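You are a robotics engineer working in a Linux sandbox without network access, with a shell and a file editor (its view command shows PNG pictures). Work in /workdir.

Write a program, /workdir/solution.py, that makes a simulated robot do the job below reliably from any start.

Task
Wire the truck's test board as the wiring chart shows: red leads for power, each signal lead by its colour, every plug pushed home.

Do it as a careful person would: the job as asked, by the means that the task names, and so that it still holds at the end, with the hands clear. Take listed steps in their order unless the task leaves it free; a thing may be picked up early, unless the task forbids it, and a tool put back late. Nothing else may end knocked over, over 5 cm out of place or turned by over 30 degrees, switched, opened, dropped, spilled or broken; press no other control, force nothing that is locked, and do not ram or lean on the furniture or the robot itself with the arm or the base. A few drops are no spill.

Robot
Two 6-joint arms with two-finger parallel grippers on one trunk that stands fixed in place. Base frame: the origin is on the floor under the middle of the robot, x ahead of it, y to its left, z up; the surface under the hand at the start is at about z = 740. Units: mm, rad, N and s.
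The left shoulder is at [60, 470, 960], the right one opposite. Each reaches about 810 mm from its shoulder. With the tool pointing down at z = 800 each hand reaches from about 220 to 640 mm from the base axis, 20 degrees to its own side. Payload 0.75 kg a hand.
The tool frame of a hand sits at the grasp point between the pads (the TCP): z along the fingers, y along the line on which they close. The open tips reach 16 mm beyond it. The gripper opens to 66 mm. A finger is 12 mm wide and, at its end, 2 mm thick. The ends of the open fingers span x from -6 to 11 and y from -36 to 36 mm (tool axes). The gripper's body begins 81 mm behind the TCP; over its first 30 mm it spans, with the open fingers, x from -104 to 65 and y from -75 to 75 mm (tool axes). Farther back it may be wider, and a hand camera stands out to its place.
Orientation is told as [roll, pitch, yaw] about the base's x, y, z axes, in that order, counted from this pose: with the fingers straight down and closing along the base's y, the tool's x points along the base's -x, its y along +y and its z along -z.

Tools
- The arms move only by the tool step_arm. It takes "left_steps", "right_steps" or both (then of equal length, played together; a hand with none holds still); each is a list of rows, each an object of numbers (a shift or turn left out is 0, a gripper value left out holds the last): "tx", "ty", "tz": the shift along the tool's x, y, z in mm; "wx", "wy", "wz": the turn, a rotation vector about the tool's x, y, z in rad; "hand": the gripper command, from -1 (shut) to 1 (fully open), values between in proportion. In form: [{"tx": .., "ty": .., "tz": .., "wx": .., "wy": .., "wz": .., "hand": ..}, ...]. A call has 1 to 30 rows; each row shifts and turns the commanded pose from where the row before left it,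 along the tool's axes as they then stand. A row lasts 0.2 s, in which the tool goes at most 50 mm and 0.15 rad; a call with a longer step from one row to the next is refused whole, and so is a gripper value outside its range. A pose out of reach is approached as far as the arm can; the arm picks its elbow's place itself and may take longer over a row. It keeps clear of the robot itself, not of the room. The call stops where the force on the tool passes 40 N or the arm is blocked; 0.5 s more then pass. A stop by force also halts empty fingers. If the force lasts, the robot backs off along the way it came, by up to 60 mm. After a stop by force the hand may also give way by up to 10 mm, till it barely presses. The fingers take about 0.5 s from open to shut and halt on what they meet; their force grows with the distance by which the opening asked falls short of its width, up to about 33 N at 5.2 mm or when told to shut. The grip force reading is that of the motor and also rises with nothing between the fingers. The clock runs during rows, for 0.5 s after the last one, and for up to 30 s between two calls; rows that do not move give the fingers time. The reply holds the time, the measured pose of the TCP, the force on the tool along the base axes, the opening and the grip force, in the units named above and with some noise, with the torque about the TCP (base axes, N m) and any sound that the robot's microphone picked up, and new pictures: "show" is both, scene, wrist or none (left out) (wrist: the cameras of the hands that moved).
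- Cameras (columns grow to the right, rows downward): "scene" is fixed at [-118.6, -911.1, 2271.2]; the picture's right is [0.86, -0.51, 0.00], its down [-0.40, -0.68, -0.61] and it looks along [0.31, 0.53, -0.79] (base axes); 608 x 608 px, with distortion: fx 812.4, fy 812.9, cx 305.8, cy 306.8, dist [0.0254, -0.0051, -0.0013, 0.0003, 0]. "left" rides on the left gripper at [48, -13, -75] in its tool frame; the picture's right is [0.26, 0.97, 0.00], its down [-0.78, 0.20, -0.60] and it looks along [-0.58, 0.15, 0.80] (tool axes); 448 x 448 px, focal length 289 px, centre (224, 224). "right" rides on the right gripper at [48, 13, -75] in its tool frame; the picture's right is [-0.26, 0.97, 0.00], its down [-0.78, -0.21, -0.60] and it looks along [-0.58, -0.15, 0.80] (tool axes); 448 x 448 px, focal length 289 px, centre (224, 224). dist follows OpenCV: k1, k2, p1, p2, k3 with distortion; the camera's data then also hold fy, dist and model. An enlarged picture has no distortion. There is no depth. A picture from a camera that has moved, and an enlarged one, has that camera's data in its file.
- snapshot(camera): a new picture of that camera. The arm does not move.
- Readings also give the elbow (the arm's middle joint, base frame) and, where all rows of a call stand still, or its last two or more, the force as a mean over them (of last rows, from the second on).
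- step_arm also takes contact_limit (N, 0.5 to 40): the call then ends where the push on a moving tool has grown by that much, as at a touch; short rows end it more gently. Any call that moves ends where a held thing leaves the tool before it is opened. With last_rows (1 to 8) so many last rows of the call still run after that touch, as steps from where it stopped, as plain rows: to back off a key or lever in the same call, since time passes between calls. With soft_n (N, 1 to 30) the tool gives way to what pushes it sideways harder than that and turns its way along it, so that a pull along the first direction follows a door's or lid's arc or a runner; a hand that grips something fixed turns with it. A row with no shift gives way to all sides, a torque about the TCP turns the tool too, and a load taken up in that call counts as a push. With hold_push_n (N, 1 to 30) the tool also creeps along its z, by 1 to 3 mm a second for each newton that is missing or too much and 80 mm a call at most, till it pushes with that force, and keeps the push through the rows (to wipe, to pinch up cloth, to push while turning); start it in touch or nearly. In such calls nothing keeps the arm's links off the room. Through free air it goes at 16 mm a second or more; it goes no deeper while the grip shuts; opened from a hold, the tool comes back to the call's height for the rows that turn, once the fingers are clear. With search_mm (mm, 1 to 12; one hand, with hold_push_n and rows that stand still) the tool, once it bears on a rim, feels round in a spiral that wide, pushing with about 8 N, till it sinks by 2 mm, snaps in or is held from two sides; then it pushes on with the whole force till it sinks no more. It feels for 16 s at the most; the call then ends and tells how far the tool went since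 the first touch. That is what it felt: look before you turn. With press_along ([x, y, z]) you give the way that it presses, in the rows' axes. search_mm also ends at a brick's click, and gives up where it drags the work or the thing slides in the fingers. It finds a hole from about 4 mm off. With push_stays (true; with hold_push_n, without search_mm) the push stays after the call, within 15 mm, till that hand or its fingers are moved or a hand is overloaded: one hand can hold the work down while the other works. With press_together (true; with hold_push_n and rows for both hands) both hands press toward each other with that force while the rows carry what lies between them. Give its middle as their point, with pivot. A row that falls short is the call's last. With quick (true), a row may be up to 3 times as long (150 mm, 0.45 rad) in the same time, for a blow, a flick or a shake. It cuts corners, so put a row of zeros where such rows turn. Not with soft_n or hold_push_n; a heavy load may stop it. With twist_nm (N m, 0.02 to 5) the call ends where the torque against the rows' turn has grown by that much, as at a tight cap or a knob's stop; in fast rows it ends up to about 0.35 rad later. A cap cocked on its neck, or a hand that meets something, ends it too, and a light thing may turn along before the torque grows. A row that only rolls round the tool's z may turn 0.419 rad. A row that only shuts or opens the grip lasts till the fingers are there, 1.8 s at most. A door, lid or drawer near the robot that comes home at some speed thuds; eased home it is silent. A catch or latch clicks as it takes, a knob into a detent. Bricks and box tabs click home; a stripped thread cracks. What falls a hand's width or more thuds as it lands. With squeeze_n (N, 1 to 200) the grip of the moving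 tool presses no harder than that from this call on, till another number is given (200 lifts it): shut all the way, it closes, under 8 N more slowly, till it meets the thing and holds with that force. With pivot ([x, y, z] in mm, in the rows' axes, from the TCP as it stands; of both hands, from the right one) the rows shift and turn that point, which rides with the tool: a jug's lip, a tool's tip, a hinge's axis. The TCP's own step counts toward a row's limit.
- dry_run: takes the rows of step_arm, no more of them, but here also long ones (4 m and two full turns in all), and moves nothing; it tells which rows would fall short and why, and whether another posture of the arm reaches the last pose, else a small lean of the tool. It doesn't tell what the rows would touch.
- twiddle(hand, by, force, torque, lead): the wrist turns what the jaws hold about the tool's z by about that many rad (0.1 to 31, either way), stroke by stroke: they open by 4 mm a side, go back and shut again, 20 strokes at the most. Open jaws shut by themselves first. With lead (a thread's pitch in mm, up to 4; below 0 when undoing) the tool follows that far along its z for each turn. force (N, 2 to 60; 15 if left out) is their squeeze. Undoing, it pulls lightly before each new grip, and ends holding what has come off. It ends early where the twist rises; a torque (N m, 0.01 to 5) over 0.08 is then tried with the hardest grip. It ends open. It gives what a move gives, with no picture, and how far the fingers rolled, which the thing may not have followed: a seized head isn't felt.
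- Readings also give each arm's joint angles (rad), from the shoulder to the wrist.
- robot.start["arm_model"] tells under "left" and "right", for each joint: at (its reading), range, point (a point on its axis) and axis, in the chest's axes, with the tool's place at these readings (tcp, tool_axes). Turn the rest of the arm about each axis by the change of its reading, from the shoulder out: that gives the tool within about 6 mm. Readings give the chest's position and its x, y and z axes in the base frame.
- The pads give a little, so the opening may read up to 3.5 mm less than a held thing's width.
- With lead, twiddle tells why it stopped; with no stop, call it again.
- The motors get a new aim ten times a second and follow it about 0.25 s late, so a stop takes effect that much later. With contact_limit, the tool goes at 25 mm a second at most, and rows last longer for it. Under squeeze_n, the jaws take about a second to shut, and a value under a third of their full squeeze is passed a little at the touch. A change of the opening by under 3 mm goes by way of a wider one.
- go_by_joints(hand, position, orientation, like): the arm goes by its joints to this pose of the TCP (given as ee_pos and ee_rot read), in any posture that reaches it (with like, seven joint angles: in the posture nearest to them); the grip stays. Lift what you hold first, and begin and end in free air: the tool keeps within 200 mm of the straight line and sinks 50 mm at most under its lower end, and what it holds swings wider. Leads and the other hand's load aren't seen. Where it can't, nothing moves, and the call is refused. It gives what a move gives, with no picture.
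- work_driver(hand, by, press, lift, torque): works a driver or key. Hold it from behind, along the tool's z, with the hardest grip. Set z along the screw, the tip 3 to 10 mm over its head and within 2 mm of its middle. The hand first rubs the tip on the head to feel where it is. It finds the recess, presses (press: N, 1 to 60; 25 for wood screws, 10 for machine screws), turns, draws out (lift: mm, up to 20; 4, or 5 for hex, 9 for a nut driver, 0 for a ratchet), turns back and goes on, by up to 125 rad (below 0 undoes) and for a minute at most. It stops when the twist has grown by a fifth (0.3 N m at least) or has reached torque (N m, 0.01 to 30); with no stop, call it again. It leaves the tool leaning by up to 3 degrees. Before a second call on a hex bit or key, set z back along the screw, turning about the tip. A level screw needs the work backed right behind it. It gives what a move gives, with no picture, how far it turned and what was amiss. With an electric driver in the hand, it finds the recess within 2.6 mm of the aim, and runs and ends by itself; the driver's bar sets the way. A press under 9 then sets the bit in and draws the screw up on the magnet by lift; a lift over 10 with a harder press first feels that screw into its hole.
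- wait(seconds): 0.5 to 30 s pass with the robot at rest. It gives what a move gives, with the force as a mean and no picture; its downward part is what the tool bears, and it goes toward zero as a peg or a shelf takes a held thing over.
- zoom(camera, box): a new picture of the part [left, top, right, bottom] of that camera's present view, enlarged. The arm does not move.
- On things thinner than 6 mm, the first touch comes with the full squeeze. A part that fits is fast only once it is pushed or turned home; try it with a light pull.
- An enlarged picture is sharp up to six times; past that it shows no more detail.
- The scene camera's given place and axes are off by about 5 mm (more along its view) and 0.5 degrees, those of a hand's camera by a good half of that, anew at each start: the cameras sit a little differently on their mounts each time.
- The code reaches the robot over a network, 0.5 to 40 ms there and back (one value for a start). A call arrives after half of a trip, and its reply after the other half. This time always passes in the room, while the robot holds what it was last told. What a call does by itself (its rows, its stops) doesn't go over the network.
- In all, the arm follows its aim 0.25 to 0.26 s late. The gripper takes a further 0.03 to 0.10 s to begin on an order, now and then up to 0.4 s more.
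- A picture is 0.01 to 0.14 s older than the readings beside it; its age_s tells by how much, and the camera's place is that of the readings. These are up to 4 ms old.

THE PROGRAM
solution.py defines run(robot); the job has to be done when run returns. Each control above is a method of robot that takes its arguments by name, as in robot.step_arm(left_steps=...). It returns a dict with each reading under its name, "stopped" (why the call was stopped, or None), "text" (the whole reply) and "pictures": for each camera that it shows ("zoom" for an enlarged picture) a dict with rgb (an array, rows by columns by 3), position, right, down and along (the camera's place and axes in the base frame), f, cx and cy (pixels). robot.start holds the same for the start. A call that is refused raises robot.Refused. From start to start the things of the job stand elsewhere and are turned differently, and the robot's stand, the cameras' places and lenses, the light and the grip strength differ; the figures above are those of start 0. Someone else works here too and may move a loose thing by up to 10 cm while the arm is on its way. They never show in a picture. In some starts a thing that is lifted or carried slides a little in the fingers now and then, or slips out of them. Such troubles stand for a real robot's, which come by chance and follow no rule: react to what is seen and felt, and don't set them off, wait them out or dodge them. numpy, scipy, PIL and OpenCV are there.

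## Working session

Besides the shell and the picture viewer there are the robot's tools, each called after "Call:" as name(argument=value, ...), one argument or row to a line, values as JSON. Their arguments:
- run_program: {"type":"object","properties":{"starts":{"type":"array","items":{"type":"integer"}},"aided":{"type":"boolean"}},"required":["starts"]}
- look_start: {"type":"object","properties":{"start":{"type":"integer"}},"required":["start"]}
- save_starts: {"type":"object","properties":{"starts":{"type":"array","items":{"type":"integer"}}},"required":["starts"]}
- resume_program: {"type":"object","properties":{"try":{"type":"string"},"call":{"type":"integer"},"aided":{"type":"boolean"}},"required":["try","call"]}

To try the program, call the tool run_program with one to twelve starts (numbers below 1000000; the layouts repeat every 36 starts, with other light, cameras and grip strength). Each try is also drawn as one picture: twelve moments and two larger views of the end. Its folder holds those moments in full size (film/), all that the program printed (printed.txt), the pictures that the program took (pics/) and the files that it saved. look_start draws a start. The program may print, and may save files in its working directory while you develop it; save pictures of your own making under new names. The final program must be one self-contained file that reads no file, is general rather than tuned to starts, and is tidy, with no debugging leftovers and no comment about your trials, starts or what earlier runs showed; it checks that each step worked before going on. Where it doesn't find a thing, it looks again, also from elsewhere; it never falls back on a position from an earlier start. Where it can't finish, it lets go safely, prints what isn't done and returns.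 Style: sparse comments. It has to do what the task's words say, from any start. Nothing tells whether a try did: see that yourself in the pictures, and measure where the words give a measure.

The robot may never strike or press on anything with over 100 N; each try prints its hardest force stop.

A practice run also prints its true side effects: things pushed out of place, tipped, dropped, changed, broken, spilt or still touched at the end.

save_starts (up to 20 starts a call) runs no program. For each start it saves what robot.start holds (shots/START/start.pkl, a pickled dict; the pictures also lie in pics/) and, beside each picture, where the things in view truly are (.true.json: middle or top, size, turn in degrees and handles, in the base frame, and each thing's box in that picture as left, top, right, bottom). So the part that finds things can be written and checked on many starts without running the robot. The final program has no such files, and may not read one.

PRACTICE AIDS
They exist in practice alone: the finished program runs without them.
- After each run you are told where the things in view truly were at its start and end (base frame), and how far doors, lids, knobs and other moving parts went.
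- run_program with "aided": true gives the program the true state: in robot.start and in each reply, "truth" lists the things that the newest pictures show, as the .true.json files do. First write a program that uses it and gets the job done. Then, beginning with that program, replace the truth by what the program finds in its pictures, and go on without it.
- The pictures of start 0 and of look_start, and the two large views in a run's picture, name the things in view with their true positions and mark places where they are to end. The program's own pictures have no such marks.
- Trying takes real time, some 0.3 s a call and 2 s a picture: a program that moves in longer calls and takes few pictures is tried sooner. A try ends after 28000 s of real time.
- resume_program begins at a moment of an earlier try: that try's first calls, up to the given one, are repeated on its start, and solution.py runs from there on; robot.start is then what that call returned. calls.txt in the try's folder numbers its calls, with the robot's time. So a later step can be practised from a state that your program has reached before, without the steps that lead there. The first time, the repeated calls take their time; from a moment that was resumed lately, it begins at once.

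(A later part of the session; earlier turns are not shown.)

```bash
cd /workdir; ls dev; wc -l dev/p*.py solution.py; cat dev/build.sh; cat dev/p3_task.py
```

```text
b1.py
b10.py
b2.py
b3.py
b4.py
b5.py
b6.py
b7.py
b8.py
b9.py
ba.py
ba2.py
base0.py
build.sh
cm.py
cm2.py
dbg.py
dv.py
e0.py
e1.py
e2.py
e3.py
e30.py
e31.py
e4.py
e5.py
e6.py
e7.py
e8.py
ed.py
kin.py
lint.py
m1.py
m2.py
m3.py
m4.py
m5.py
m6.py
m7.py
m8.py
m9.py
mont.py
n.py
n1.py
n10.py
n2.py
n3.py
n4.py
n5.py
n6.py
n7.py
n8.py
n9.py
o1.py
o10.py
o11.py
o12.py
o13.py
o14.py
o15.py
o2.py
o3.py
o4.py
o5.py
o6.py
o7.py
o8.py
o9.py
old_p3.txt
p1_core.py
p1b_arm.py
p2_plugs.py
p3_task.py
p4_job.py
q1.py
q2.py
q3.py
q4.py
q5.py
q6.py
q7.py
q8.py
r1.py
r2.py
r3.py
r4.py
r5.py
resumed.py
rp.py
s1.py
s2.py
s3.py
s4.py
s5.py
sim.py
t1.py
t2.py
t3.py
t4.py
t5.py
t6.py
u.py
w1.py
w10.py
w11.py
w12.py
w13.py
w14.py
w15.py
w16.py
w17.py
w18.py
w19.py
w2.py
w20.py
w21.py
w22.py
w2b.py
w3.py
w4.py
w5.py
w6.py
w7.py
w8.py
w9.py
x1.py
x2.py
x3.py
   489 dev/p1_core.py
   246 dev/p1b_arm.py
   387 dev/p2_plugs.py
   455 dev/p3_task.py
   479 dev/p4_job.py
  2104 solution.py
  4160 total
#!/bin/bash
cd /workdir
if [ "$1" = final ]; then cat dev/p1_core.py dev/p1b_arm.py dev/p2_plugs.py dev/p3_task.py dev/p4_job.py | grep -v '#D$' > solution.py
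else cat dev/p1_core.py dev/p1b_arm.py dev/p2_plugs.py dev/p3_task.py dev/p4_job.py dev/dbg.py $@ > solution.py; fi
python3 -m py_compile solution.py && wc -l solution.py


# ---------------------------------------------------------------- planning

WIRING = [('yellow', 0, 3), ('yellow', 1, 5), ('yellow', 2, 4), ('yellow', 6, 8), ('yellow', 7, 9),
          ('black', 10, 13), ('purple', 11, 12), ('blue', 14, 17), ('green', 15, 18), ('orange', 16, 19)]
COLOUR_AT = {k: colour for colour, *sockets in WIRING for k in sockets}
PARTNER = {k: a + b - k for _, a, b in WIRING for k in (a, b)}
LEANS = np.radians(np.arange(5, 51, 5))
TALL = 75.0
HOVER = 50.0
BULK = np.array([(x, y, z) for x in (-104, -60, -20, 20, 65) for y in (-75, -38, 0, 38, 75) for z in (-81, -111)])

# How a plug goes in: `grasp` is the hand's pose in the plug's frame, `slant` the plug's turn in the socket
# and `twist` the angle by which the closing fingers turn it on the table.
Plan = collections.namedtuple('Plan', 'cost arm grasp slant twist', defaults=(None, None, (0, 0, 0), 0))
# How a cable is pinched: at a step of its path, the hand turned by `yaw` and the plugs lying toward `heading`;
# `skew` is by how much the left leg is shorter than half the lead.
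Pinch = collections.namedtuple('Pinch', 'cost arm step yaw heading skew')
# A lead to plug in: the first plug and its socket, the leads to be moved before and the area to be kept clear.
Goal = collections.namedtuple('Goal', 'cost lead plug socket movers area')


def seat(shape, socket, depth=None, slant=(0, 0, 0)):
    """The pose of a plug whose tip is so deep in a socket; pushed home if no depth is given."""
    depth = shape.tip - shape.shoulder if depth is None else depth
    return pose(turn(slant), (depth, socket_y(socket), 0)) @ pose(np.eye(3), -shape.tip * X)


def lying(shape, x, y, heading):
    return pose(turn(Z * heading), (x, y, TABLE + shape.rest))


def twisted(place, angle):
    return place @ pose(turn(Z * angle), 0)


def grasp_of(shape, lean):
    """The pose of the hand in the frame of a plug that lies on the table."""
    along = (-1 - 20 * max(lean - 0.7, 0) if shape is POWER else 1) - 22 * np.tan(max(0.33 - lean, 0))
    return hand_at(np.array([along, 0, 5 * np.sin(lean) - shape.rest]), 0, lean)


def upright(place, height, yaw):
    return hand_at(np.r_[place, TABLE + height], yaw, 0)


def crowding(hand, opening):
    """Zero where the gripper is well clear of the board, infinite where it would touch."""
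    blade = FINGER[0][:4] + np.linspace(0, 1, 5)[:, None, None] * (FINGER[0][[4, 6, 5, 7]] - FINGER[0][:4])
    fingers = np.vstack([finger_points(blade.reshape(-1, 3), side, opening) for side in (1, -1)])
    x, _, z = apply(hand, fingers).T
    room = np.maximum(-x, z - TOP).min()
    x, _, z = apply(hand, BULK).T
    body = min(np.maximum(-x, z - TOP).min(), np.maximum(35 - x, z - TALL).min(), z.min() - TABLE, 130 - x.max())
    return np.inf if min(room, body - 4) < 0 else max(3 - room, 0) + max(15 - body, 0) / 3


def awkwardness(arm, hand, opening):
    """Grows as a pose nears the arm's limits or the board."""
    cost = arm.strain(hand)
    return cost + crowding(hand, opening) if cost < np.inf else cost


def stooping(arm, hand, shape):
    """How awkward it is to come down on a plug with open fingers."""
    cost = awkwardness(arm, hand, shape.width + 10)
    return cost + arm.strain(backed(hand, HOVER)) / 2 if cost < np.inf else cost


def reaching(arm, hand):
    """The pose, tipped about the fingertips if the arm cannot stretch that far or come that near."""
    tips, board = apply(hand, TIPS), arm.calibration.board()
    axis = Y if apply(board, tips)[0] < 275 else unit(np.cross(tips - apply(inverse(board), arm.shoulder), Z))
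    best, least = hand, np.inf
    for angle in np.arange(0, 0.6, 0.08):
        R = turn(axis * angle) @ hand[:3, :3]
        strain = arm.strain(pose(R, tips - R @ TIPS))
        if strain < least - 0.3:
            best, least = pose(R, tips - R @ TIPS), strain
        if strain < 0.5:
            break
    return best


def alike(A, B):
    return np.linalg.norm((A - B)[:2, 3]) < 12 and abs(wrap(heading_of(A) - heading_of(B))) < 0.5


def loop_of(socket):
    """The outline of the lead that will hang from a socket."""
    middle, half = socket_y((socket + PARTNER[socket]) / 2), abs(socket - PARTNER[socket]) * PITCH / 2
    t = np.linspace(-1, 1, 11)
    return np.c_[(0.42 * half - 172) * (1 - t ** 4), middle + half * t]


def sprung(shape, x, y, socket):
    """How far the cable turns a loose plug outward when its mate is in a socket."""
    aside = np.sign(PARTNER[socket] - socket) * (socket_y(socket) - y)
    return np.radians(0.15 * aside - 0.42 * x - 8 if shape is POWER else 0.25 * aside - 0.55 * x - 45)


def trailing(place, socket):
    """Where a loose plug is likely to lie once its mate is in a socket."""
    shape, side, (x, y) = shape_of(COLOUR_AT[socket]), np.sign(PARTNER[socket] - socket), place[:2, 3]
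    heading = -side * max(-side * heading_of(place), sprung(shape, x, y, socket))
    if shape is POWER and x < -45:
        push = max(70 - side * (socket_y(socket) - y), 0) / 2
        x, y = 0.92 * x + push, y - side * push
    return lying(shape, x, y, heading)


def overhang(points, sockets):
    """One for points under the plugs in these sockets or their raised cables, zero for those well clear."""
    apart = np.abs(points[..., 1, None] - socket_y(np.array(list(sockets)))).min(-1, initial=np.inf)
    return np.clip((points[..., 0] + 92) / 20, 0, 1) * np.clip((32 - apart) / 14, 0, 1)


def within(points, outline, margin):
    """Tells whether any of a set of points lies within a margin of the outline's hull."""
    sides = ConvexHull(outline).equations
    return (points @ sides[:, :2].T + sides[:, 2]).max(-1).min(-1) < margin


def beside(xs, ys):
    """Points on both sides of the x axis."""
    return np.vstack([patch(xs, ys, 1), patch(xs, ys, 1) * [1, -1, 1]])


def clutter_at(chart, plug):
    """How much lies beside a plug or, worse, against or on it."""
    side, others = plug.shape.width / 2, [colour for colour in chart.maps if colour != plug.colour]
    top, middle = (apply(plug.pose, beside(xs, (0.5, side - 2.7))) for xs in ((-6, 16), (-5, 7)))
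    flanks, near = (apply(plug.pose, beside((-9, 9), side + np.array(ys))) for ys in ((-1.5, 3), (3, 9)))
    cover = sum(chart.share(colour, middle if colour == 'black' else top).mean() for colour in others)
    touch = sum(chart.share(colour, flanks).mean() for colour in others)
    return 15 * chart.taken(near).mean() + 20 * touch + 50 * cover


def seating(view, colour, socket):
    """The pose of the plug in a socket and how well the picture bears it out."""
    shape = shape_of(colour)
    starts = [shifted(seat(shape, socket), -out * X) for out in np.arange(0, shape.tip - shape.shoulder + 1, 4)]
    fits = [fit_plug(view, colour, start, (3, 0.7, 0.5, 0.05, 0.06, 0.1), (1.6, 1.0, 0.7, 0.5)) for start in starts]
    M, share = max(fits, key=lambda fit: fit[1] + 0.01 * fit[0][0, 3])
    note('  seat', socket, '%.2f' % share, gap(M, starts[0]) * [1, 1, 1, 57, 57, 57])  #D
    return M, share


def upended(view, seeming):
    """How well the picture bears out that a power plug stands on its edge where it seems to lie."""
    eye = view.cam[:3, 3]
    place = eye + (seeming[:3, 3] - eye) * (TABLE + POWER.width / 2 - eye[2]) / (seeming[2, 3] - eye[2])
    guess = pose(turn(Z * heading_of(seeming)) @ turn(X * np.pi / 2), place)
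    return seek_plug(view, 'yellow', guess, (3, 1, 3, 0.2, 0.15, 0.1), (5, 0, 4, 0, 0, 0))[1]


def carriage(lead, pinch, spot):
    """The hand's poses that lift a pinched lead till its plugs hang free, and those that lay it down on a spot.

    It comes down on an arc that keeps the cable taut, so that the plugs tip over and lie straight.
    """
    start, toward = lead.path[pinch.step], lead.path[[0, -1]].mean(0) - lead.path[pinch.step]
    leg = min(max(pinch.step, LEAD - pinch.step), 175) - 12
    reach, yaw = leg + 44, pinch.yaw + wrap(spot[2] - pinch.heading)
    ahead = np.array([np.cos(spot[2]), np.sin(spot[2])])
    end = spot[:2] - (leg + (19 if lead.shape is POWER else 5)) * ahead
    top = np.minimum(start + 0.55 * toward, (-125, np.inf))
    up = [upright(start, 10, pinch.yaw), upright(start + 0.25 * (top - start), 0.55 * reach + 15, pinch.yaw),
          upright(top, reach + 28, pinch.yaw)]
    arc = [(end + (1.3 * reach - 32) * (1 - np.cos(angle)) * ahead, reach * np.sin(angle))
           for angle in np.radians([74, 62, 48, 32, 16, 0])]
    arc = [(arc[0][0], reach + 28)] + arc[:-1] + [(end, 3.5)]
    down = [upright(place, height, yaw) for place, height in arc]
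    return [reaching(pinch.arm, hand) for hand in up], [reaching(pinch.arm, hand) for hand in down]


def effort(lead, pinch, spot):
    """How awkward it is to carry a pinched lead to a spot."""
    arm, (up, down) = pinch.arm, carriage(lead, pinch, spot)
    cost = abs(wrap(spot[2] - pinch.heading)) + (arm.strain(up[-1]) + arm.strain(down[0])) / 2
    cost += max(TABLE_FRONT + 40 - apply(down[-1], TIPS)[0], 0) / 4 + awkwardness(arm, down[-1], 16)
    return cost if arm.turns_freely(up[-1], down[0]) else np.inf


def landing(shape, skew):
    """The poses in which the plugs of a pinched lead come to lie about its spot."""
    half, splay = (35, 1.4 * abs(skew)) if shape is POWER else (20, 0.2 * abs(skew))
    side, behind = -1 if skew < 0 else 1, 2.1 * min(abs(skew), 65)
    return [pose(turn(Z * side * min(splay / 80, 1.2)), (-6 - behind, side * min(half + splay, 95), 0)),
            pose(np.eye(3), (-6, side * min(splay - half, 0), 0))]


class Planner:
    """Knows what lies where and chooses what to do next."""

    def __init__(self, arms):
        self.arms, self.chart = arms, Chart((-170, 0), (210, 540), TABLE + 5)
        self.home, self.loose, self.leads, self.ways = {}, [], [], {}
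        self.attempts, self.refusals, self.berth, self.wired = np.zeros((0, 2)), [], None, None
        self.undone, self.laid = collections.Counter(), collections.defaultdict(list)
        self.idle = self.restless = self.missing = 0

    def take_stock(self):
        """Finds the loose plugs on the chart, the leads that they belong to and which of those lies on which."""
        before, self.loose, self.leads = self.loose, [], []
        reds = [(a, b) for colour, a, b in WIRING if colour == 'yellow']
        done = [(self.home[a], self.home[b]) for a, b in reds if a in self.home and b in self.home]
        self.wired = np.vstack([np.zeros((0, 2))] + [run_between(self.chart, pair) for pair in done if len(done) < 5])
        for colour in MIXES:
            wanted = sum(COLOUR_AT[k] == colour and k not in self.home for k in COLOUR_AT)
            plugs = []
            for _, M in find_plugs(self.chart, colour, 0.75)[:wanted] if wanted else ():
                known = [plug for plug in before if plug.colour == colour and alike(plug.pose, M) and plug not in plugs]
                plug = known[0] if known else Plug(colour, M)
                plug.pose = M
                plug.score = _  #D
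                plug.clutter = clutter_at(self.chart, plug) + 25 * overhang(M[:2, 3], self.home)
                plugs.append(plug)
            self.loose += plugs
            plugs += [plug for k, plug in self.home.items() if plug.colour == colour and PARTNER[k] not in self.home]
            self.leads += find_leads(self.chart, plugs, self.wired) if plugs else []
        for a, b in itertools.combinations(self.leads, 2):
            votes = a.lies_on(self.chart, b)
            if votes:
                (b if votes > 0 else a).riders.add(a if votes > 0 else b)
        self.berth = distances(self.taken_without(self.leads))
        self.missing = len(COLOUR_AT) - len(self.home) - len(self.loose)

    def taken_without(self, leads):
        """Marks what else lies on the table."""
        taken = self.chart.taken(self.chart.grid) > 0.5
        for lead in leads:
            taken &= ~self.chart.near(lead.line, 5) & ~self.chart.near(lead.line[len(lead.path):], 15)
        return taken

    def attempt(self, place, weight=1):
        self.attempts = np.vstack([self.attempts] + [place] * weight)

    def attempts_at(self, points, radius):
        """How often the fingers have gone for something here in vain."""
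        return np.sum(np.linalg.norm(self.attempts[:, None] - points, axis=2).min(1, initial=np.inf) < radius)

    def ways_in(self, socket):
        """The ways to hold a plug as it goes into a socket, the best first. A slant toward the shoulder adds reach."""
        if socket not in self.ways:
            shape, ways = shape_of(COLOUR_AT[socket]), []
            slants = [(0.012, 0, 0.025), (0.025, 0, 0.05)] if shape is POWER else [(0.2, 0, 0), (0.4, 0, 0)]
            for arm, lean in itertools.product(self.arms, LEANS):
                grasp, options = grasp_of(shape, lean), []
                for extra, slant in zip((0, 1.5, 3), -arm.side * np.array([(0, 0, 0)] + slants)):
                    hand = seat(shape, socket, slant=slant) @ grasp
                    before = raised(shifted(hand, -35 * X))
                    cost = 2 * arm.strain(hand) + crowding(hand, shape.width) + arm.strain(before)
                    options.append(Plan(cost + extra + ((lean - 0.52) / 0.3) ** 2, arm, grasp, slant))
                ways.append(min(options, key=lambda way: way.cost))
            ways.sort(key=lambda way: way.cost)
            self.ways[socket] = [way._replace(cost=way.cost - ways[0].cost) for way in ways if way.cost < np.inf]
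        return self.ways[socket]

    def plan(self, place, socket):
        """The best way to take a plug from where it lies into a socket."""
        best, shape = Plan(np.inf), shape_of(COLOUR_AT[socket])
        for (extra, twist), way in itertools.product(((0, 0), (1.5, 0.2), (4, 0.38)), self.ways_in(socket)):
            cost, twist = way.cost + extra, -twist * np.sign(heading_of(place))
            if cost < best.cost:
                cost += stooping(way.arm, twisted(place, twist) @ way.grasp, shape)
                cost += 1.5 * sum(k == socket and grasp is way.grasp for k, grasp in self.refusals)
                best = way._replace(cost=cost, twist=twist) if cost < best.cost else best
        return best

    def outlook(self, place, socket):
        """How hard it will be to take a plug into a socket if it lies about so."""
        return sum(min(self.plan(twisted(place, off), socket).cost, 25) for off in (-0.25, 0.25)) / 2

    def hardship(self, first, mate, bend, socket):
        """How hard it is to plug in both ends from these poses. The first must not pass over the other's cable.

        `bend` is the middle of the cable.
        """
        side, mouth = np.sign(PARTNER[socket] - socket), np.array([-30, socket_y(socket), 0])
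        outward = side * unit(np.cross(Z, mate[:3, 3] - np.r_[bend, 0]))
        own, goal = ([first[:3, 3], mouth] - mate[:3, 3]) @ outward
        if min(own + 5, goal - 18, side * (mouth[1] - mate[1, 3]) - 18) < 0:
            return np.inf
        then = trailing(mate, socket)
        cost = max(np.linalg.norm((mate[:3, 3] - mouth)[:2]) - 200, 0) / 6 + 0.5 * gap(then, mate)[5] ** 2
        cost += (max(20 - self.chart.least(self.berth, apply(then, np.array([-8, 8])[:, None] * X)), 0) / 9) ** 2
        cost += 15 * overhang(then[:2, 3], [socket, *self.home]) + 6 * self.undone[socket]
        cost += self.plan(first, socket).cost if cost < 30 else 0
        return cost + 0.6 * self.outlook(then, PARTNER[socket]) if cost < 30 else cost

    def trouble(self, lead, plug, socket):
        """How hard it is to plug in a lead from where it lies, beginning with this plug."""
        if len(lead.plugs) < 2:
            return np.inf
        cost = sum((1.0 if end is plug else 0.6) * (end.clutter + 6 * self.attempts_at(end.pose[:2, 3], 12))
                   for end in lead.loose)
        if lead.socket is not None:
            return cost + self.plan(plug.pose, socket).cost
        crossed = (lead.winding > 0) != ((plug is lead.plugs[0]) == (socket < PARTNER[socket]))
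        cost += (14 if lead.shape is POWER else 7) * crossed
        return cost + self.hardship(plug.pose, plug.mate.pose, lead.middle, socket)

    def goals(self, lead):
        for socket in COLOUR_AT:
            free = COLOUR_AT[socket] == lead.colour and socket not in self.home
            if free and (PARTNER[socket] == lead.socket or lead.socket is None and PARTNER[socket] not in self.home):
                for plug in lead.loose or [None]:
                    yield plug, socket

    def choose(self):
        """The lead that can be plugged in after the fewest moves of itself and of others."""
        def piled(leads):
            more = set().union(leads, *[lead.riders for lead in leads])
            return more if more == leads else piled(more)

        goals = []
        for lead in self.leads:
            whole = lead.socket is None
            bearable = (7 if whole else 15) + 3 * min(self.restless, 4 if whole else 1)
            others = [other for other in self.leads if other is not lead and other.socket is None
                      and (whole or lead not in other.riders)]
            for plug, socket in self.goals(lead):
                loop, trouble = loop_of(socket), self.trouble(lead, plug, socket)
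                in_loop = {other for other in others if within(other.marks, loop, 22)}
                choices = [(bearable, in_loop | {lead}, loop)]
                if trouble < bearable:
                    swept = np.vstack([loop, lead.path])
                    if whole:
                        swept = np.vstack([swept, apply(trailing(plug.mate.pose, socket), 18 * X)[:2]])
                    in_sweep = {other for other in others if within(other.marks[-len(other.loose):], swept, 8)}
                    choices.append((trouble, in_loop | in_sweep, swept))
                for cost, movers, area in choices:
                    movers = {other for other in piled(movers | lead.riders) if other is lead or other in others}
                    movers -= set(others) if self.idle > 16 else set()
                    cost += sum(10 + 2 * self.attempts_at(other.path, 6) for other in movers)
                    cost += abs(lead.path[-1, 1] - socket_y(socket)) / 200 - 200 * (not whole)
                    cost += 3 * sum(k in (socket, PARTNER[socket]) for k, _ in self.refusals)
                    goals.append(Goal(cost, lead, plug, socket, movers, area))
        return min(goals, key=lambda goal: goal.cost, default=None)

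    def spots(self, lead, goal, ends):
        """Places to lay a lead as (cost, (x, y, heading)), the best first. `ends` are its plugs' poses about one."""
        chart, whole = self.chart, lead.socket is None
        spots = np.array(list(itertools.product(np.arange(-290, -50, 10), np.arange(-480, 481, 10),
                                                np.arange(-4, 5) * 0.3)))
        cos, sin, bend = np.cos(spots[:, 2:]), np.sin(spots[:, 2:]), -161 if whole else -70

        def laid(points):
            x, y = np.array(points)[:, :2].T
            return np.stack([spots[:, :1] + cos * x - sin * y, spots[:, 1:2] + sin * x + cos * y], -1)

        def legs(shares):
            tails = [apply(M, -22 * X) for M in ends]
            return laid([(bend + (x - bend) * share, y * share ** 0.35) for share in shares for x, y, _ in tails])

        plugs, bodies = (laid([apply(M, x * X) for x in xs for M in ends]) for xs in ((-15, 0, 15, 30), (0, 15)))
        cable, marks = legs(np.linspace(0, 1, 21)), legs((0.15, 0.65, 1.15) if whole else (1.45,))
        room = distances(self.taken_without([lead]) | ~chart.seen & on_table(chart.grid, 15))
        loose = chart.near(np.vstack([np.zeros((0, 2))] + [other.line for other in self.leads if other is not lead]), 2)
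        cost = (np.maximum(28 - chart.least(room, plugs), 0) / 6) ** 2
        cost += 7 * np.clip((12 - chart.least(distances(loose), cable)) / 10, 0, 1)
        cost += 100 * ~(on_table(plugs, 25).all(1) & on_table(cable, 20).all(1) & (plugs[..., 0] < -40).all(1))
        cost += 12 * overhang(bodies, self.home).max(1) + np.maximum(np.abs(marks[..., 1]).max(1) - 450, 0) / 8
        own = [goal.socket] if lead is goal.lead else [socket for _, socket in self.goals(lead)]
        ends = socket_y(np.array([sorted((k, PARTNER[k] if whole else k)) for k in own]).reshape(-1, 2))
        astray = np.abs(spots[:, 1:2] - np.clip(spots[:, 1:2], ends[:, 1], ends[:, 0])).min(1, initial=1000)
        cost += astray / 200 + np.clip((astray - 30) / 15, 0, 14 if lead is goal.lead else 6)
        cost -= spots[:, 0] / 100 * (lead is goal.lead)
        pending = [a for _, a, b in WIRING if not {a, b} <= set(self.home)]
        blocked = sum(within(marks, loop_of(a), 28) for a in pending if lead.shape is POWER or a not in own)
        if lead is goal.lead and goal.movers == {lead}:
            cost += 0.3 * blocked
        else:
            cost += 4 * np.minimum(blocked, 2) + 30 * within(marks, goal.area, 28) * (lead is not goal.lead)
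        if whole:
            cost += 3 * spots[:, 2] ** 2 + np.maximum(TABLE_FRONT + 100 - spots[:, 0] + 70 * abs(sin[:, 0]), 0) / 12
        else:
            outward = np.maximum(sprung(lead.shape, *spots.T[:2], lead.socket), 0)
            cost += 8 * (spots[:, 2] - outward * np.sign(lead.socket - goal.socket)) ** 2
            span = np.linalg.norm(cable[:, 0] - (-30, socket_y(lead.socket)), axis=1)
            cost += np.maximum(span - 190, 0) / 4 + np.maximum(50 - np.abs(spots[:, 1] - socket_y(lead.socket)), 0) / 6
        order = np.argsort(cost)
        return [(cost[k], spots[k]) for k in np.r_[order[:40], order[40:2400:12]]]

    def pinches(self, lead):
        """Ways to pinch a lead near its middle, the best first."""
        options = []
        for step in np.arange(14, 295, 10):
            place, along = lead.path[step], lead.along[step]
            frame = pose(turn(Z * np.arctan2(along[1], along[0])), np.r_[place, 0])
            cost = abs(step - LEAD / 2) / 8 + 5 * self.attempts_at(place, 8) + 100 * ~on_table(place, -14)
            cost += 25 * self.chart.taken(apply(frame, beside((-6, 6), (5, 11)))).mean()
            cost += 20 * max(0.6 - self.chart.share(cable_of(lead.colour), lead.path[step - 5:step + 6]).mean(), 0)
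            cost += 30 * (np.linalg.norm(self.wired - place, axis=1).min(initial=np.inf) < 10)
            inward = np.sign(apply(inverse(frame), np.r_[lead.path[[0, -1]].mean(0), 0])[1])
            heading = heading_of(frame) + inward * np.pi / 2
            for arm, yaw in itertools.product(self.arms, heading_of(frame) + np.array([0, np.pi])):
                hand = reaching(arm, upright(place, 0, yaw))
                total = cost + awkwardness(arm, hand, 22) + np.abs(hand[2, :2]) @ (4, 16)
                options.append(Pinch(total, arm, step, yaw, heading, inward * (LEAD / 2 - step)))
        return sorted((pinch for pinch in options if pinch.cost < 100), key=lambda pinch: pinch.cost)

    def prospect(self, lead, spot, ends, sockets, earlier):
        """How hard a lead will be to plug in from a spot. A thin one that has been laid out before keeps its bends."""
        there = lying(lead.shape, *spot)
        plugs, bend = [there @ M for M in ends], apply(there, -160 * X)
        if earlier and len(lead.plugs) == 2 and lead.shape is SIGNAL:
            then = lying(lead.shape, *earlier[-1])
            if np.linalg.norm(apply(then, -160 * X)[:2] - lead.middle) < 50:
                move = there @ inverse(then)
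                plugs, bend = [move @ plug.pose for plug in lead.plugs], apply(move, np.r_[lead.middle, 0])
        return min(20, *[self.hardship(*plugs[::way], bend[:2], socket) for way in (1, -1) for socket in sockets])

    def plan_shift(self, lead, goal):
        """The pinch and the spot for moving a whole lead, or None."""
        pinches, best, least = self.pinches(lead), None, 80.0
        pinches = [pinch for pinch in pinches if sum(p.arm is pinch.arm and p.cost < pinch.cost for p in pinches) < 10]
        sockets = frozenset((goal.socket, PARTNER[goal.socket]))
        earlier, wide = (self.laid[sockets], 40) if lead is goal.lead else (self.laid[lead.colour, len(self.home)], 70)
        for skew in dict.fromkeys(pinch.skew for pinch in pinches):
            ends, like = landing(lead.shape, skew), [pinch for pinch in pinches if pinch.skew == skew]
            for cost, spot in self.spots(lead, goal, ends) if like[0].cost < least else ():
                cost += 4 * sum(np.linalg.norm((spot - other) * (1, 1, 150)) < wide for other in earlier)
                if lead is goal.lead and cost + like[0].cost < least:
                    cost += self.prospect(lead, spot, ends, sockets, earlier)
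                for pinch in like:
                    total = cost + pinch.cost
                    total += effort(lead, pinch, spot) if total < least else 0
                    if total < least:
                        best, least = (pinch, spot), total
        note(' shift cost %.1f' % least); self.last = least  #D
        if best:
            earlier.append(best[1])
        return best

    def plan_move(self, plug, goal):
        """How to hold the loose plug of a half plugged lead and a better place for it, or None."""
        shape, best, least = plug.shape, None, 40.0
        if overhang(plug.pose[:2, 3], self.home) > 0.6:
            return None
        hindrance = plug.clutter / 3 + 6 * self.attempts_at(plug.pose[:2, 3], 12)
        holds = [Plan(hindrance + stooping(arm, plug.pose @ grasp, shape), arm, grasp)
                 for arm in self.arms for grasp in (grasp_of(shape, lean) for lean in LEANS[:7])]
        for cost, spot in self.spots(goal.lead, goal, [np.eye(4)]):
            place = lying(shape, *spot)
            cost += 1.5 * self.outlook(trailing(place, goal.lead.socket), goal.socket) if cost < least else 0
            for hold in holds:
                if hold.cost < 22 and cost + hold.cost < least:
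                    total = cost + hold.cost + stooping(hold.arm, place @ hold.grasp, shape)
                    if total < least and hold.arm.turns_freely(plug.pose @ hold.grasp, place @ hold.grasp):
                        best, least = (hold, place), total
        note(' move cost %.1f' % least); self.last = least  #D
        return best
```

```bash
cd /workdir; cat dev/p4_job.py
```

```text
# ---------------------------------------------------------------- the job

class Hold:
    """A plug in the fingers; `held` is its pose in the tool's frame."""

    def __init__(self, plan, plug, held):
        self.arm, self.grasp, self.slant, self.socket, self.held = plan.arm, plan.grasp, plan.slant, plug.socket, held
        self.colour, self.shape, self.full = plug.colour, plug.shape, plug.shape.tip - plug.shape.shoulder

    def hand(self, depth, off=(0, 0, 0)):
        """The hand's pose with the plug's tip so deep in the socket."""
        R = self.held[:3, :3]
        unrolled = R @ turn(X * np.arctan2(R[1, 2], R[1, 1])) if self.shape is SIGNAL else R
        plug = shifted(seat(self.shape, self.socket, depth, self.slant), off)
        return plug @ inverse(pose(unrolled, self.held[:3, 3]))

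    def tip(self):
        return apply(self.arm.tool() @ self.held, self.shape.tip * X) - socket_y(self.socket) * Y

    def refit(self, view):
        """Measures the plug anew, since it may have slid or tipped in the fingers; tells whether it was made out."""
        tool = view.cam @ inverse(self.arm.mount)
        guess = tool @ self.held
        M, share = seek_plug(view, self.colour, guess, (1.5, 0.5, 1.5, 0.15, 0.08, 0.02), (5, 0, 4, 0, 0.25, 0))
        dump(view, 'held', plugs=[(self.colour, M)], guess=guess)  #D
        change = gap(inverse(tool) @ M, self.held)  #D
        note(' held %.2f' % share, (inverse(tool) @ M)[:3, 3], change[:3], np.degrees(change[3:]), self.arm.width)  #D
        if share > 0.45:
            self.held = inverse(tool) @ M
        return share > 0.33

    def sight(self, view, socket=None):
        view.cover(apply(view.cam @ inverse(self.arm.mount) @ self.held, np.vstack(self.shape.solids)))
        return self.arm.calibration.sight(view, socket)

    def face(self, first):
        """Looks at plug and socket, from a little aside so that the hole shows between the fingers."""
        arm = self.arm
        for more, lower in ((0, 0), (-2, 3), (2, 1.5)):
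            eye, aside = (self.hand(-12) @ arm.mount)[:3, 3], 0.4 * abs(arm.mount[1, 3]) - 0.6 + more
            off = (0, -arm.side * aside, min(12 * eye[2] / (-12 - eye[0]) - 7, 0) - lower)
            done = arm.go(self.hand(-17, off), self.hand(-12, off), speed=12, exact=True)
            if not done or not self.shape.fills(arm.width):
                note(' DROPPED', arm.width)  #D
                return False
            if first or lower:
                self.sight(arm.look())
            view = arm.look_at(seat(self.shape, self.socket, 2)[:3, 3], 190)
            if not self.refit(view) and not first:
                return False
            if self.sight(view, self.socket):
                break
            note(' NOHOLE')  #D
        note(' front', self.tip(), 'crowd %.1f' % crowding(self.hand(self.full), self.shape.width))  #D
        return crowding(self.hand(self.full), self.shape.width) + arm.strain(self.hand(0)) < np.inf

    def line_up(self, off):
        """Brings the tip just before the hole, with every joint already moving the way that it will go on."""
        arm = self.arm
        near, inside = (arm.joints_for(self.hand(depth, off)) for depth in (-4, 2))
        run_up = near - np.where(inside > near, 0.008, -0.008)
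        for k in range(3):
            done = arm.go(self.hand(-8, off), run_up, near, self.hand(-2.5, off), speed=6, exact=True, again=k > 0)
            note(' pre', self.tip() - off)  #D
            miss = np.linalg.norm((self.tip() - off)[1:])
            if not done or not 0.7 + 0.3 * k < miss < 8:
                break
        return done and miss < 8

    def push(self, off):
        """Pushes ever harder unless the tip glances off; tells whether the plug snapped home."""
        arm, point, entry = self.arm, apply(self.held, self.shape.tip * X), None
        arm.heard = arm.heard.replace('snap', '')
        for force in (0, 5, 9, 12, 15, 18, 21):
            depth, *across = self.tip() - off
            inside = depth > self.full / 3.8
            if np.linalg.norm(across) > (5 if inside else 3) or depth > self.full + 4:
                break
            if force > self.shape.entry and not inside:
                break
            done = arm.press(self.hand(max(depth, 0) + 2, off), point, force * X)
            note(' push' if force else ' try', force, self.tip(), arm.force, arm.heard)  #D
            if entry is None and self.tip()[0] > 2.5:
                entry = np.clip(self.tip() * (0, 1, 1), -2, 2)
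            if 'snap' in arm.heard:
                arm.press(self.hand(self.full + 1, off), point, 13 * X)
                arm.bias += 0.4 * ((off if entry is None else entry) - arm.bias)
                note(' firm', self.tip(), arm.force, np.degrees(gap(arm.tool(), self.hand(self.full))[3:]), 'bias', arm.bias)  #D
                return True
            if not done:
                break
        return False

    def insert(self, socket):
        """Carries the plug to its socket and tries the hole where it is seen, then round about.

        The search begins against the way that the tip has strayed.
        """
        arm, self.socket = self.arm, socket
        if not arm.go(raised(arm.tool()), raised(self.hand(-30)), self.hand(-22), speed=35):
            return False
        stray = np.zeros(3)
        for k, quarters in enumerate((0, 0, 0, 1, -1, 2)):
            off = arm.bias - 1.4 * (k > 1) * turn(X * quarters * np.pi / 2) @ unit(stray)
            if not self.face(k == 0) or not self.line_up(off):
                note(' ODD')  #D
                return False
            if self.push(off):
                return True
            stray += (self.tip() - off) * (0, 1, 1) * (k < 2)
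            dump(arm.look_at(seat(self.shape, self.socket, 0)[:3, 3], 190), 'stuck', plugs=[(self.colour, arm.tool() @ self.held)])  #D
            arm.relax()
            arm.go(shifted(arm.tool(), -(self.tip()[0] + 14) * X), speed=8)
        return False

    def lay_down(self, place):
        arm, hand = self.arm, place @ self.grasp
        hand = shifted(hand, np.clip(place[2, 3] - (hand @ self.held)[2, 3], 1.5, 8) * Z)
        if arm.width > 0.5:
            arm.go(shifted(arm.tool(), -15 * X * (apply(arm.tool(), TIPS)[0] > -45)), speed=10)
            if arm.go(raised(arm.tool()), raised(hand), shifted(hand, 12 * Z), speed=35, exact=True):
                arm.go(hand, speed=6)
        arm.let_go(self.shape.width + 10)


class Job:
    def __init__(self, robot):
        self.calibration = Calibration()
        self.arms = [Arm(robot, name, self.calibration) for name in ('left', 'right')]
        self.planner = Planner(self.arms)
        self.home, self.chart = self.planner.home, self.planner.chart
        self.tried, self.parked, self.proud = set(), set(), set()
        self.pushed = collections.Counter()

    def park(self, arm):
        aside = hand_at(np.array([-240, arm.side * 400, 230]), 0, 0)
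        if arm not in self.parked and arm.rise(aside, opening=OPENING):
            self.parked.add(arm)
        return arm in self.parked

    def make_room(self, arm):
        if not all(self.park(other) for other in self.arms if other is not arm):
            raise Stuck('An arm is held fast.')
        self.parked.discard(arm)

    # -- looking

    def find_board(self):
        for arm in self.arms:
            arm.mount, arm.blur = study_fingers(arm.look([60, 100, 388, 428]))
            note('blur %.2f' % arm.blur)  #D
        for x, y, lean in ((-170, 150, 0.25), (-120, 200, 0.25), (-230, 120, 0.3)):
            seen = []
            for arm in self.arms:
                arm.go(hand_at(np.array([x, arm.side * y, 210]), -0.26 * arm.side, lean), exact=True)
                view = arm.look()
                seen.append(self.calibration.sight(view) and self.calibration.sight(arm.look([112, 112, 336, 336])))
                table = patch((-210, -10), view.cam[1, 3] + np.array([-200, 200]), 4) + TABLE * Z
                white = np.nanmedian(sample(view.masked(view.rgb), view.project(table)), 0)
                arm.cast = white / white.mean()
            if all(seen):
                return
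        raise Stuck('The board was not found.')

    def overlook(self, y):
        """Takes a hand to where its camera sees the table around y from high above."""
        options = []
        for arm, lower, aside in itertools.product(self.arms, (0, 25, 50), (0, 25, 50)):
            hand = hand_at(np.array([-320 + lower / 2, y + arm.side * aside, 345 - lower]), -0.26 * arm.side, 0.12)
            options.append((arm.strain(hand) + (lower + abs(aside - 25)) / 20 + 2 * (arm in self.parked), arm, hand))
        _, arm, hand = min(options, key=lambda option: option[0])
        self.make_room(arm)
        arm.rise(hand, opening=OPENING, rest=1)
        return arm

    def survey(self, y):
        """Charts the table around y."""
        y = np.clip(y, -355, 355)
        arm = self.overlook(y)
        views = [arm.look([left, 0, left + 244, 244]) for left in ((0, 204) if y > 0 else (204, 0))]
        seen = [view for view in views if self.calibration.sight(view)]
        for view in views:
            view.cam = (seen or views)[-1].cam
        self.chart.enter(*views)
        dump(views[0], 'survey', seen=len(seen), more=[pack(views[1])], home=list(self.home))  #D
        note('survey %.0f' % y, len(seen))  #D

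    def survey_all(self, ys):
        for y in ys[::-1 if self.arms[1] in self.parked else 1]:
            self.survey(y)
        self.planner.take_stock()

    def refresh(self, ys):
        """Charts the table anew around these values of y, and from either side too if a plug goes missing."""
        rest, middles, missing = np.sort(ys), [], self.planner.missing
        while len(rest):
            near, rest = rest[rest < rest[0] + 260], rest[rest >= rest[0] + 260]
            self.chart.erase(near[0] - 25, near[-1] + 25)
            middles.append((near[0] + near[-1]) / 2)
        self.survey_all(middles)
        if self.planner.missing > missing:
            note('MISSING', self.planner.missing)  #D
            self.survey_all([min(ys) - 40, max(ys) + 40])

    def inspect(self, first):
        """Looks at five sockets and notes which hold a plug, and which of those stand proud."""
        sockets, middle = self.tried & set(range(first, first + 5)), socket_y(first + 2)
        if not sockets:
            return
        view = self.overlook(middle).look_at(middle * Y, 130)
        seen = self.calibration.sight(view)
        dump(view, 'seats', plugs=[(COLOUR_AT[k], seat(shape_of(COLOUR_AT[k]), k)) for k in sockets], home=sockets)  #D
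        for socket in sockets if seen else ():
            M, share = seating(view, COLOUR_AT[socket], socket)
            plug = self.home.pop(socket, None)
            self.proud.discard(socket)
            if share > (0.22 if plug else 0.55):
                known, plug = plug is not None, plug or Plug(COLOUR_AT[socket], M)
                plug.pose, plug.socket, self.home[socket] = M, socket, plug
                if not known or M[0, 3] < -plug.shape.shoulder - (0.9 if plug.shape is POWER else 0.4):
                    note('CREPT', socket, known)  #D
                    self.proud.add(socket)
            elif plug:  #D
                note('EMPTY', socket)  #D

    def sweep(self, offset=0):
        """Goes over the whole board and table; tells whether nothing was left to do."""
        for first in (15, 10, 5, 0)[::-1 if self.arms[1] in self.parked else 1]:
            self.inspect(first)
        proud = sorted(socket for socket in self.proud if self.pushed[socket] < 2)
        for socket in proud:
            self.push_home(socket)
        self.survey_all([y + offset for y in (-350, -120, 120, 350) if len(self.home) < len(COLOUR_AT)])
        return not proud and len(self.home) == len(COLOUR_AT)

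    # -- moving a lead by its cable

    def find_cable(self, arm, lead, step):
        """Finds a point of a cable again from close by."""
        view = arm.look()
        self.calibration.sight(view)
        place, across = lead.path[step], lead.along[step, ::-1] * [1, -1]
        chart, offsets = Chart(place, (40, 40), TABLE + 2).enter(view), np.arange(-12, 12.1, 0.5)
        shares = chart.share(cable_of(lead.colour), lead.path[step - 8:step + 9] + offsets[:, None, None] * across)
        shares = gaussian_filter1d(shares.mean(1), 2) - np.abs(offsets) / 50
        dump(view, 'cable', plugs=[], path=lead.path)  #D
        note(' cable %.2f' % shares.max(), offsets[shares.argmax()])  #D
        return place + offsets[shares.argmax()] * across if shares.max() > 0.2 else None

    def shift(self, lead, pinch, spot):
        """Lifts a lead by its cable and lays it down on a spot."""
        arm, place = pinch.arm, lead.path[pinch.step]
        hand = reaching(arm, upright(place, 0, pinch.yaw))
        self.make_room(arm)
        if not arm.rise(shifted(hand, 100 * Z), shifted(hand, 50 * Z), opening=45, exact=True):
            return
        place = self.find_cable(arm, lead, pinch.step)
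        if place is None:
            note(' GONE')  #D
            return
        tilt = hand[2, 1]
        hand = shifted(hand, np.r_[place - lead.path[pinch.step] + np.clip(15 * tilt, -3, 3) * hand[:2, 1], 0])
        arm.grip(15)
        arm.go(shifted(hand, 20 * Z), shifted(hand, (3 + 8 * abs(tilt)) * Z), speed=15, exact=True)
        for opening in (6, 0) if abs(tilt) > 0.1 else (0,):
            arm.touch_down()
            note(' down', apply(arm.tool(), TIPS) - np.r_[place, TABLE], arm.force, 'tilt %.2f' % tilt)  #D
            arm.grip(opening)
        up, down = carriage(lead, pinch, spot)
        if arm.go(up[0], speed=8) and arm.width < 7:
            note(' pinched', arm.width)  #D
            if arm.go(*up[1:], speed=28) and arm.go(down[0], speed=30, rest=2):
                arm.go(*down[1:], speed=18)
            else:
                arm.go(upright(apply(arm.tool(), TIPS)[:2] - (40, 0), 30, pinch.yaw), speed=15)
            note(' laid', arm.width)  #D
        else:  #D
            note(' BAD PINCH', arm.width)  #D
        arm.let_go(15)

    # -- plugging in

    def locate(self, arm, plug):
        """Finds a plug again from close by; tells whether it still lies as planned."""
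        view = arm.look()
        self.calibration.sight(view)
        planned, found = plug.pose, [plug.pose]
        if plug.socket is None:
            chart = Chart(planned[:2, 3], (65, 65), TABLE + plug.shape.rest).enter(view)
            found = [M for _, M in find_plugs(chart, plug.colour, 0.55)
                     if np.linalg.norm((M - planned)[:2, 3]) < plug.shape.width + 7]
        if not found:
            dump(view, 'gone', plugs=[(plug.colour, plug.pose)])  #D
            note(' GONE')  #D
            return False
        plug.pose, share = fit_plug(view, plug.colour, found[0], (3, 3, 0.7, 0.15, 0.1, 0.2))
        doubtful = plug.shape is POWER and plug.socket is None and share < 0.7
        if doubtful and upended(view, found[0]) > max(share + 0.15, 0.45):
            dump(view, 'edge', plugs=[(plug.colour, plug.pose)])  #D
            note(' ODD on edge %.2f' % share)  #D
            self.planner.attempt(planned[:2, 3], 3)
            return False
        dump(view, 'hover', plugs=[(plug.colour, plug.pose)])  #D
        note(' hover', plug.pose[:3, 3], np.degrees(turn_of(plug.pose[:3, :3])))  #D
        return abs(wrap(heading_of(planned) - heading_of(plug.pose))) < 0.5

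    def seize(self, plug, plan):
        """Closes the fingers on a plug on the table or in its socket; returns the Hold, or None."""
        arm, grasp, shape = plan.arm, plan.grasp, plug.shape
        opening = shape.width + 10 + 16 * abs(plan.twist)

        def levelled(M):
            if plug.socket is not None:
                return seat(shape, plug.socket, apply(M, shape.tip * X)[0], plan.slant)
            level = lying(shape, *M[:2, 3], heading_of(M) + plan.twist)
            return shifted(level, np.clip(M[2, 3] - level[2, 3], -2, 4) * Z)

        self.make_room(arm)
        hover = backed(levelled(plug.pose) @ grasp, HOVER)
        if not arm.rise(raised(hover, 60), hover, opening=opening, exact=True) or not self.locate(arm, plug):
            return None
        arm.go(backed(levelled(plug.pose) @ grasp, 17), speed=12, exact=True)
        view = arm.look_at(plug.pose[:3, 3], 170)
        found, share = seek_plug(view, plug.colour, plug.pose, (2.5, 2.5, 2, 0.2, 0.1, 0.1), (5, 4, 0, 0, 0, 0))
        dump(view, 'close', plugs=[(plug.colour, found)])  #D
        note(' close %.2f' % share, found[:3, 3], np.degrees(turn_of(found[:3, :3])))  #D
        for rise in (0, 4) if share > 0.3 or plug.socket is not None else ():
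            hand = shifted(levelled(found) @ grasp, rise * Z)
            arm.go(hand, speed=5)
            note(' down', gap(arm.tool(), hand)[:3], arm.force)  #D
            held = inverse(arm.tool()) @ twisted(found, plan.twist)
            arm.grip(0)
            if shape.fills(arm.width):
                R = inverse(grasp)[:3, :3]
                R = turn(Y * turn_of(held[:3, :3] @ R.T)[1]) @ R @ turn(X * np.pi / 6 * (arm.width < 9.8))
                return Hold(plan, plug, pose(R, held[:3, 3] * [1, 0, 1]))
            note(' BAD GRIP', arm.width)  #D
            dump(arm.look(), 'badgrip')  #D
            arm.grip(opening)
        arm.let_go(opening)
        return None

    def pick(self, plug, plan):
        """Takes a plug off the table or out of its socket; returns the Hold, or None."""
        arm, charted = plan.arm, plug.pose[:2, 3]
        hold = self.seize(plug, plan) if arm else None
        if hold is None:
            self.planner.attempt(charted)
            return None
        if plug.socket is None:
            back = np.minimum(-12 * plug.pose[:2, 0], (-8 if plug.pose[0, 3] > -50 else 12, 12))
            arm.go(*[shifted(arm.tool(), np.r_[back, height]) for height in (5, 25)], speed=15)
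        else:
            arm.go(shifted(arm.tool(), -35 * X), speed=8)
            self.home.pop(plug.socket)
            self.proud.discard(plug.socket)
            plug.socket = None
        hold.refit(arm.look_at((arm.tool() @ hold.held)[:3, 3], 190))
        if plug.shape.fills(arm.width):
            return hold
        note(' SLIPPED', arm.width)  #D
        self.planner.attempt(plug.pose[:2, 3])
        hold.lay_down(plug.pose if plug.pose[2, 3] < -15 else lying(plug.shape, -70, plug.pose[1, 3], 0))
        return None

    def plug_in(self, plug, socket):
        """Tells whether the plug went home; if it did not, it is left on the table."""
        planner, plan, shape = self.planner, self.planner.plan(plug.pose, socket), plug.shape
        note('PLAN', plug.colour, socket, plug.pose[:2, 3], '%.0f deg' % np.degrees(heading_of(plug.pose)), 'cost %.1f' % plan.cost, plan.arm and plan.arm.name, None if plan.arm is None else 'lean %.0f' % np.degrees(np.arccos(-plan.grasp[2, 2])), np.array(plan.slant) * 57, 'twist %.1f' % plan.twist)  #D
        hold, arm = self.pick(plug, plan), plan.arm
        if hold is None:
            return False
        self.tried.add(socket)
        if hold.insert(socket):
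            plug.pose, plug.socket, self.home[socket] = seat(shape, socket), socket, plug
            arm.let_go(shape.width + 16)
            dump(arm.look_at(plug.pose[:3, 3], 150), 'home', plugs=[(plug.colour, plug.pose)])  #D
            note('HOME', socket)  #D
            return True
        place = lying(shape, min(plug.pose[0, 3], -70), plug.pose[1, 3], heading_of(plug.pose))
        if arm.width > 2:
            planner.refusals.append((socket, plan.grasp))
            planner.attempt(place[:2, 3])
            arm.trail = Trail()
        hold.lay_down(place)
        return False

    def push_home(self, socket):
        note('PLAN push', socket)  #D
        self.pushed[socket] += 1
        hold = self.seize(self.home[socket], self.planner.ways_in(socket)[0])
        if hold:
            hold.push(np.zeros(3))
            hold.arm.let_go(hold.shape.width + 16)

    def rearrange(self, goal):
        """Lays the loose end of a half plugged lead better or, failing that, unplugs the other end."""
        planner, lead = self.planner, goal.lead
        plan, place = goal.plug and planner.restless < 3 and planner.plan_move(goal.plug, goal) or (None, None)
        note('PLAN', 'move' if plan else 'unplug', lead.colour, lead.path[-1], plan and (place[:2, 3], heading_of(place)))  #D
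        if plan:
            hold = self.pick(goal.plug, plan)
        else:
            place = lying(lead.shape, -90, socket_y(lead.socket), 0)
            hold = self.pick(lead.plugs[0], planner.ways_in(lead.socket)[0])
            if hold:
                planner.attempt(place[:2, 3], 2)
                planner.undone[lead.socket] += 1
                planner.restless = 0
        if hold:
            hold.lay_down(place)
        return place[1, 3]

    def advance(self, goal):
        """Takes the next step toward a goal; returns the values of y around which things may have moved."""
        planner = self.planner
        planner.idle += 1
        if not goal.movers:
            if self.plug_in(goal.plug, goal.socket):
                planner.idle = planner.restless = 0
            return np.r_[goal.lead.line[:, 1], socket_y(goal.socket)]
        lead = min(goal.movers,
                   key=lambda mover: (len(mover.riders & goal.movers), mover is goal.lead, mover.line[:, 0].mean()))
        planner.restless += lead is goal.lead
        if lead.socket is not None:
            return np.r_[lead.line[:, 1], self.rearrange(goal)]
        pinch, spot = planner.plan_shift(lead, goal) or (None, None)
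        note('PLAN shift', lead.colour, lead.path[-1], 'for', goal.lead.colour, goal.socket, len(goal.movers), pinch and (pinch.arm.name, int(pinch.step)), 'to', spot)  #D
        planner.attempt(lead.path[pinch.step if pinch else 0])
        if not pinch:
            return lead.line[:, 1]
        self.shift(lead, pinch, spot)
        laid = [M[:3, 3] + y * Y for M in landing(lead.shape, pinch.skew) for y in (-20, 20)] + [-160 * X]
        return np.r_[lead.line[:, 1], apply(lying(lead.shape, *spot), laid)[:, 1]]

    def wire(self):
        self.sweep()
        searches = 0
        for _ in range(140):
            goal = self.planner.choose()
            dump_state(self.planner, goal)  #D
            if goal is None or self.planner.idle > 24:
                searches += 1
                if self.sweep(30 * (searches % 3 - 1)) or searches > 4:
                    return
                continue
            moved = self.advance(goal)
            self.arms[0].robot.save()  #D
            if any('pop' in arm.heard for arm in self.arms):
                self.arms[0].heard = self.arms[1].heard = ''
                self.sweep()
            elif len(self.home) < len(COLOUR_AT):
                self.refresh(moved)
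            else:
                self.planner.take_stock()


class Stuck(Exception):
    pass


def run(robot):
    cv2.setNumThreads(1)
    robot = Rec(robot)  #D
    job = Job(robot)
    robot.job = job  #D
    try:
        job.find_board()
        job.wire()
    except (Stuck, robot.Refused) as trouble:
        print(trouble)
    for arm in job.arms:
        job.park(arm)
    for colour, a, b in WIRING:
        if {a, b} - set(job.home) or {a, b} & job.proud:
            print(f'Not done: the {cable_of(colour)} lead between sockets {a + 1} and {b + 1}, counted from the left.')
    robot.save(True)  #D
```

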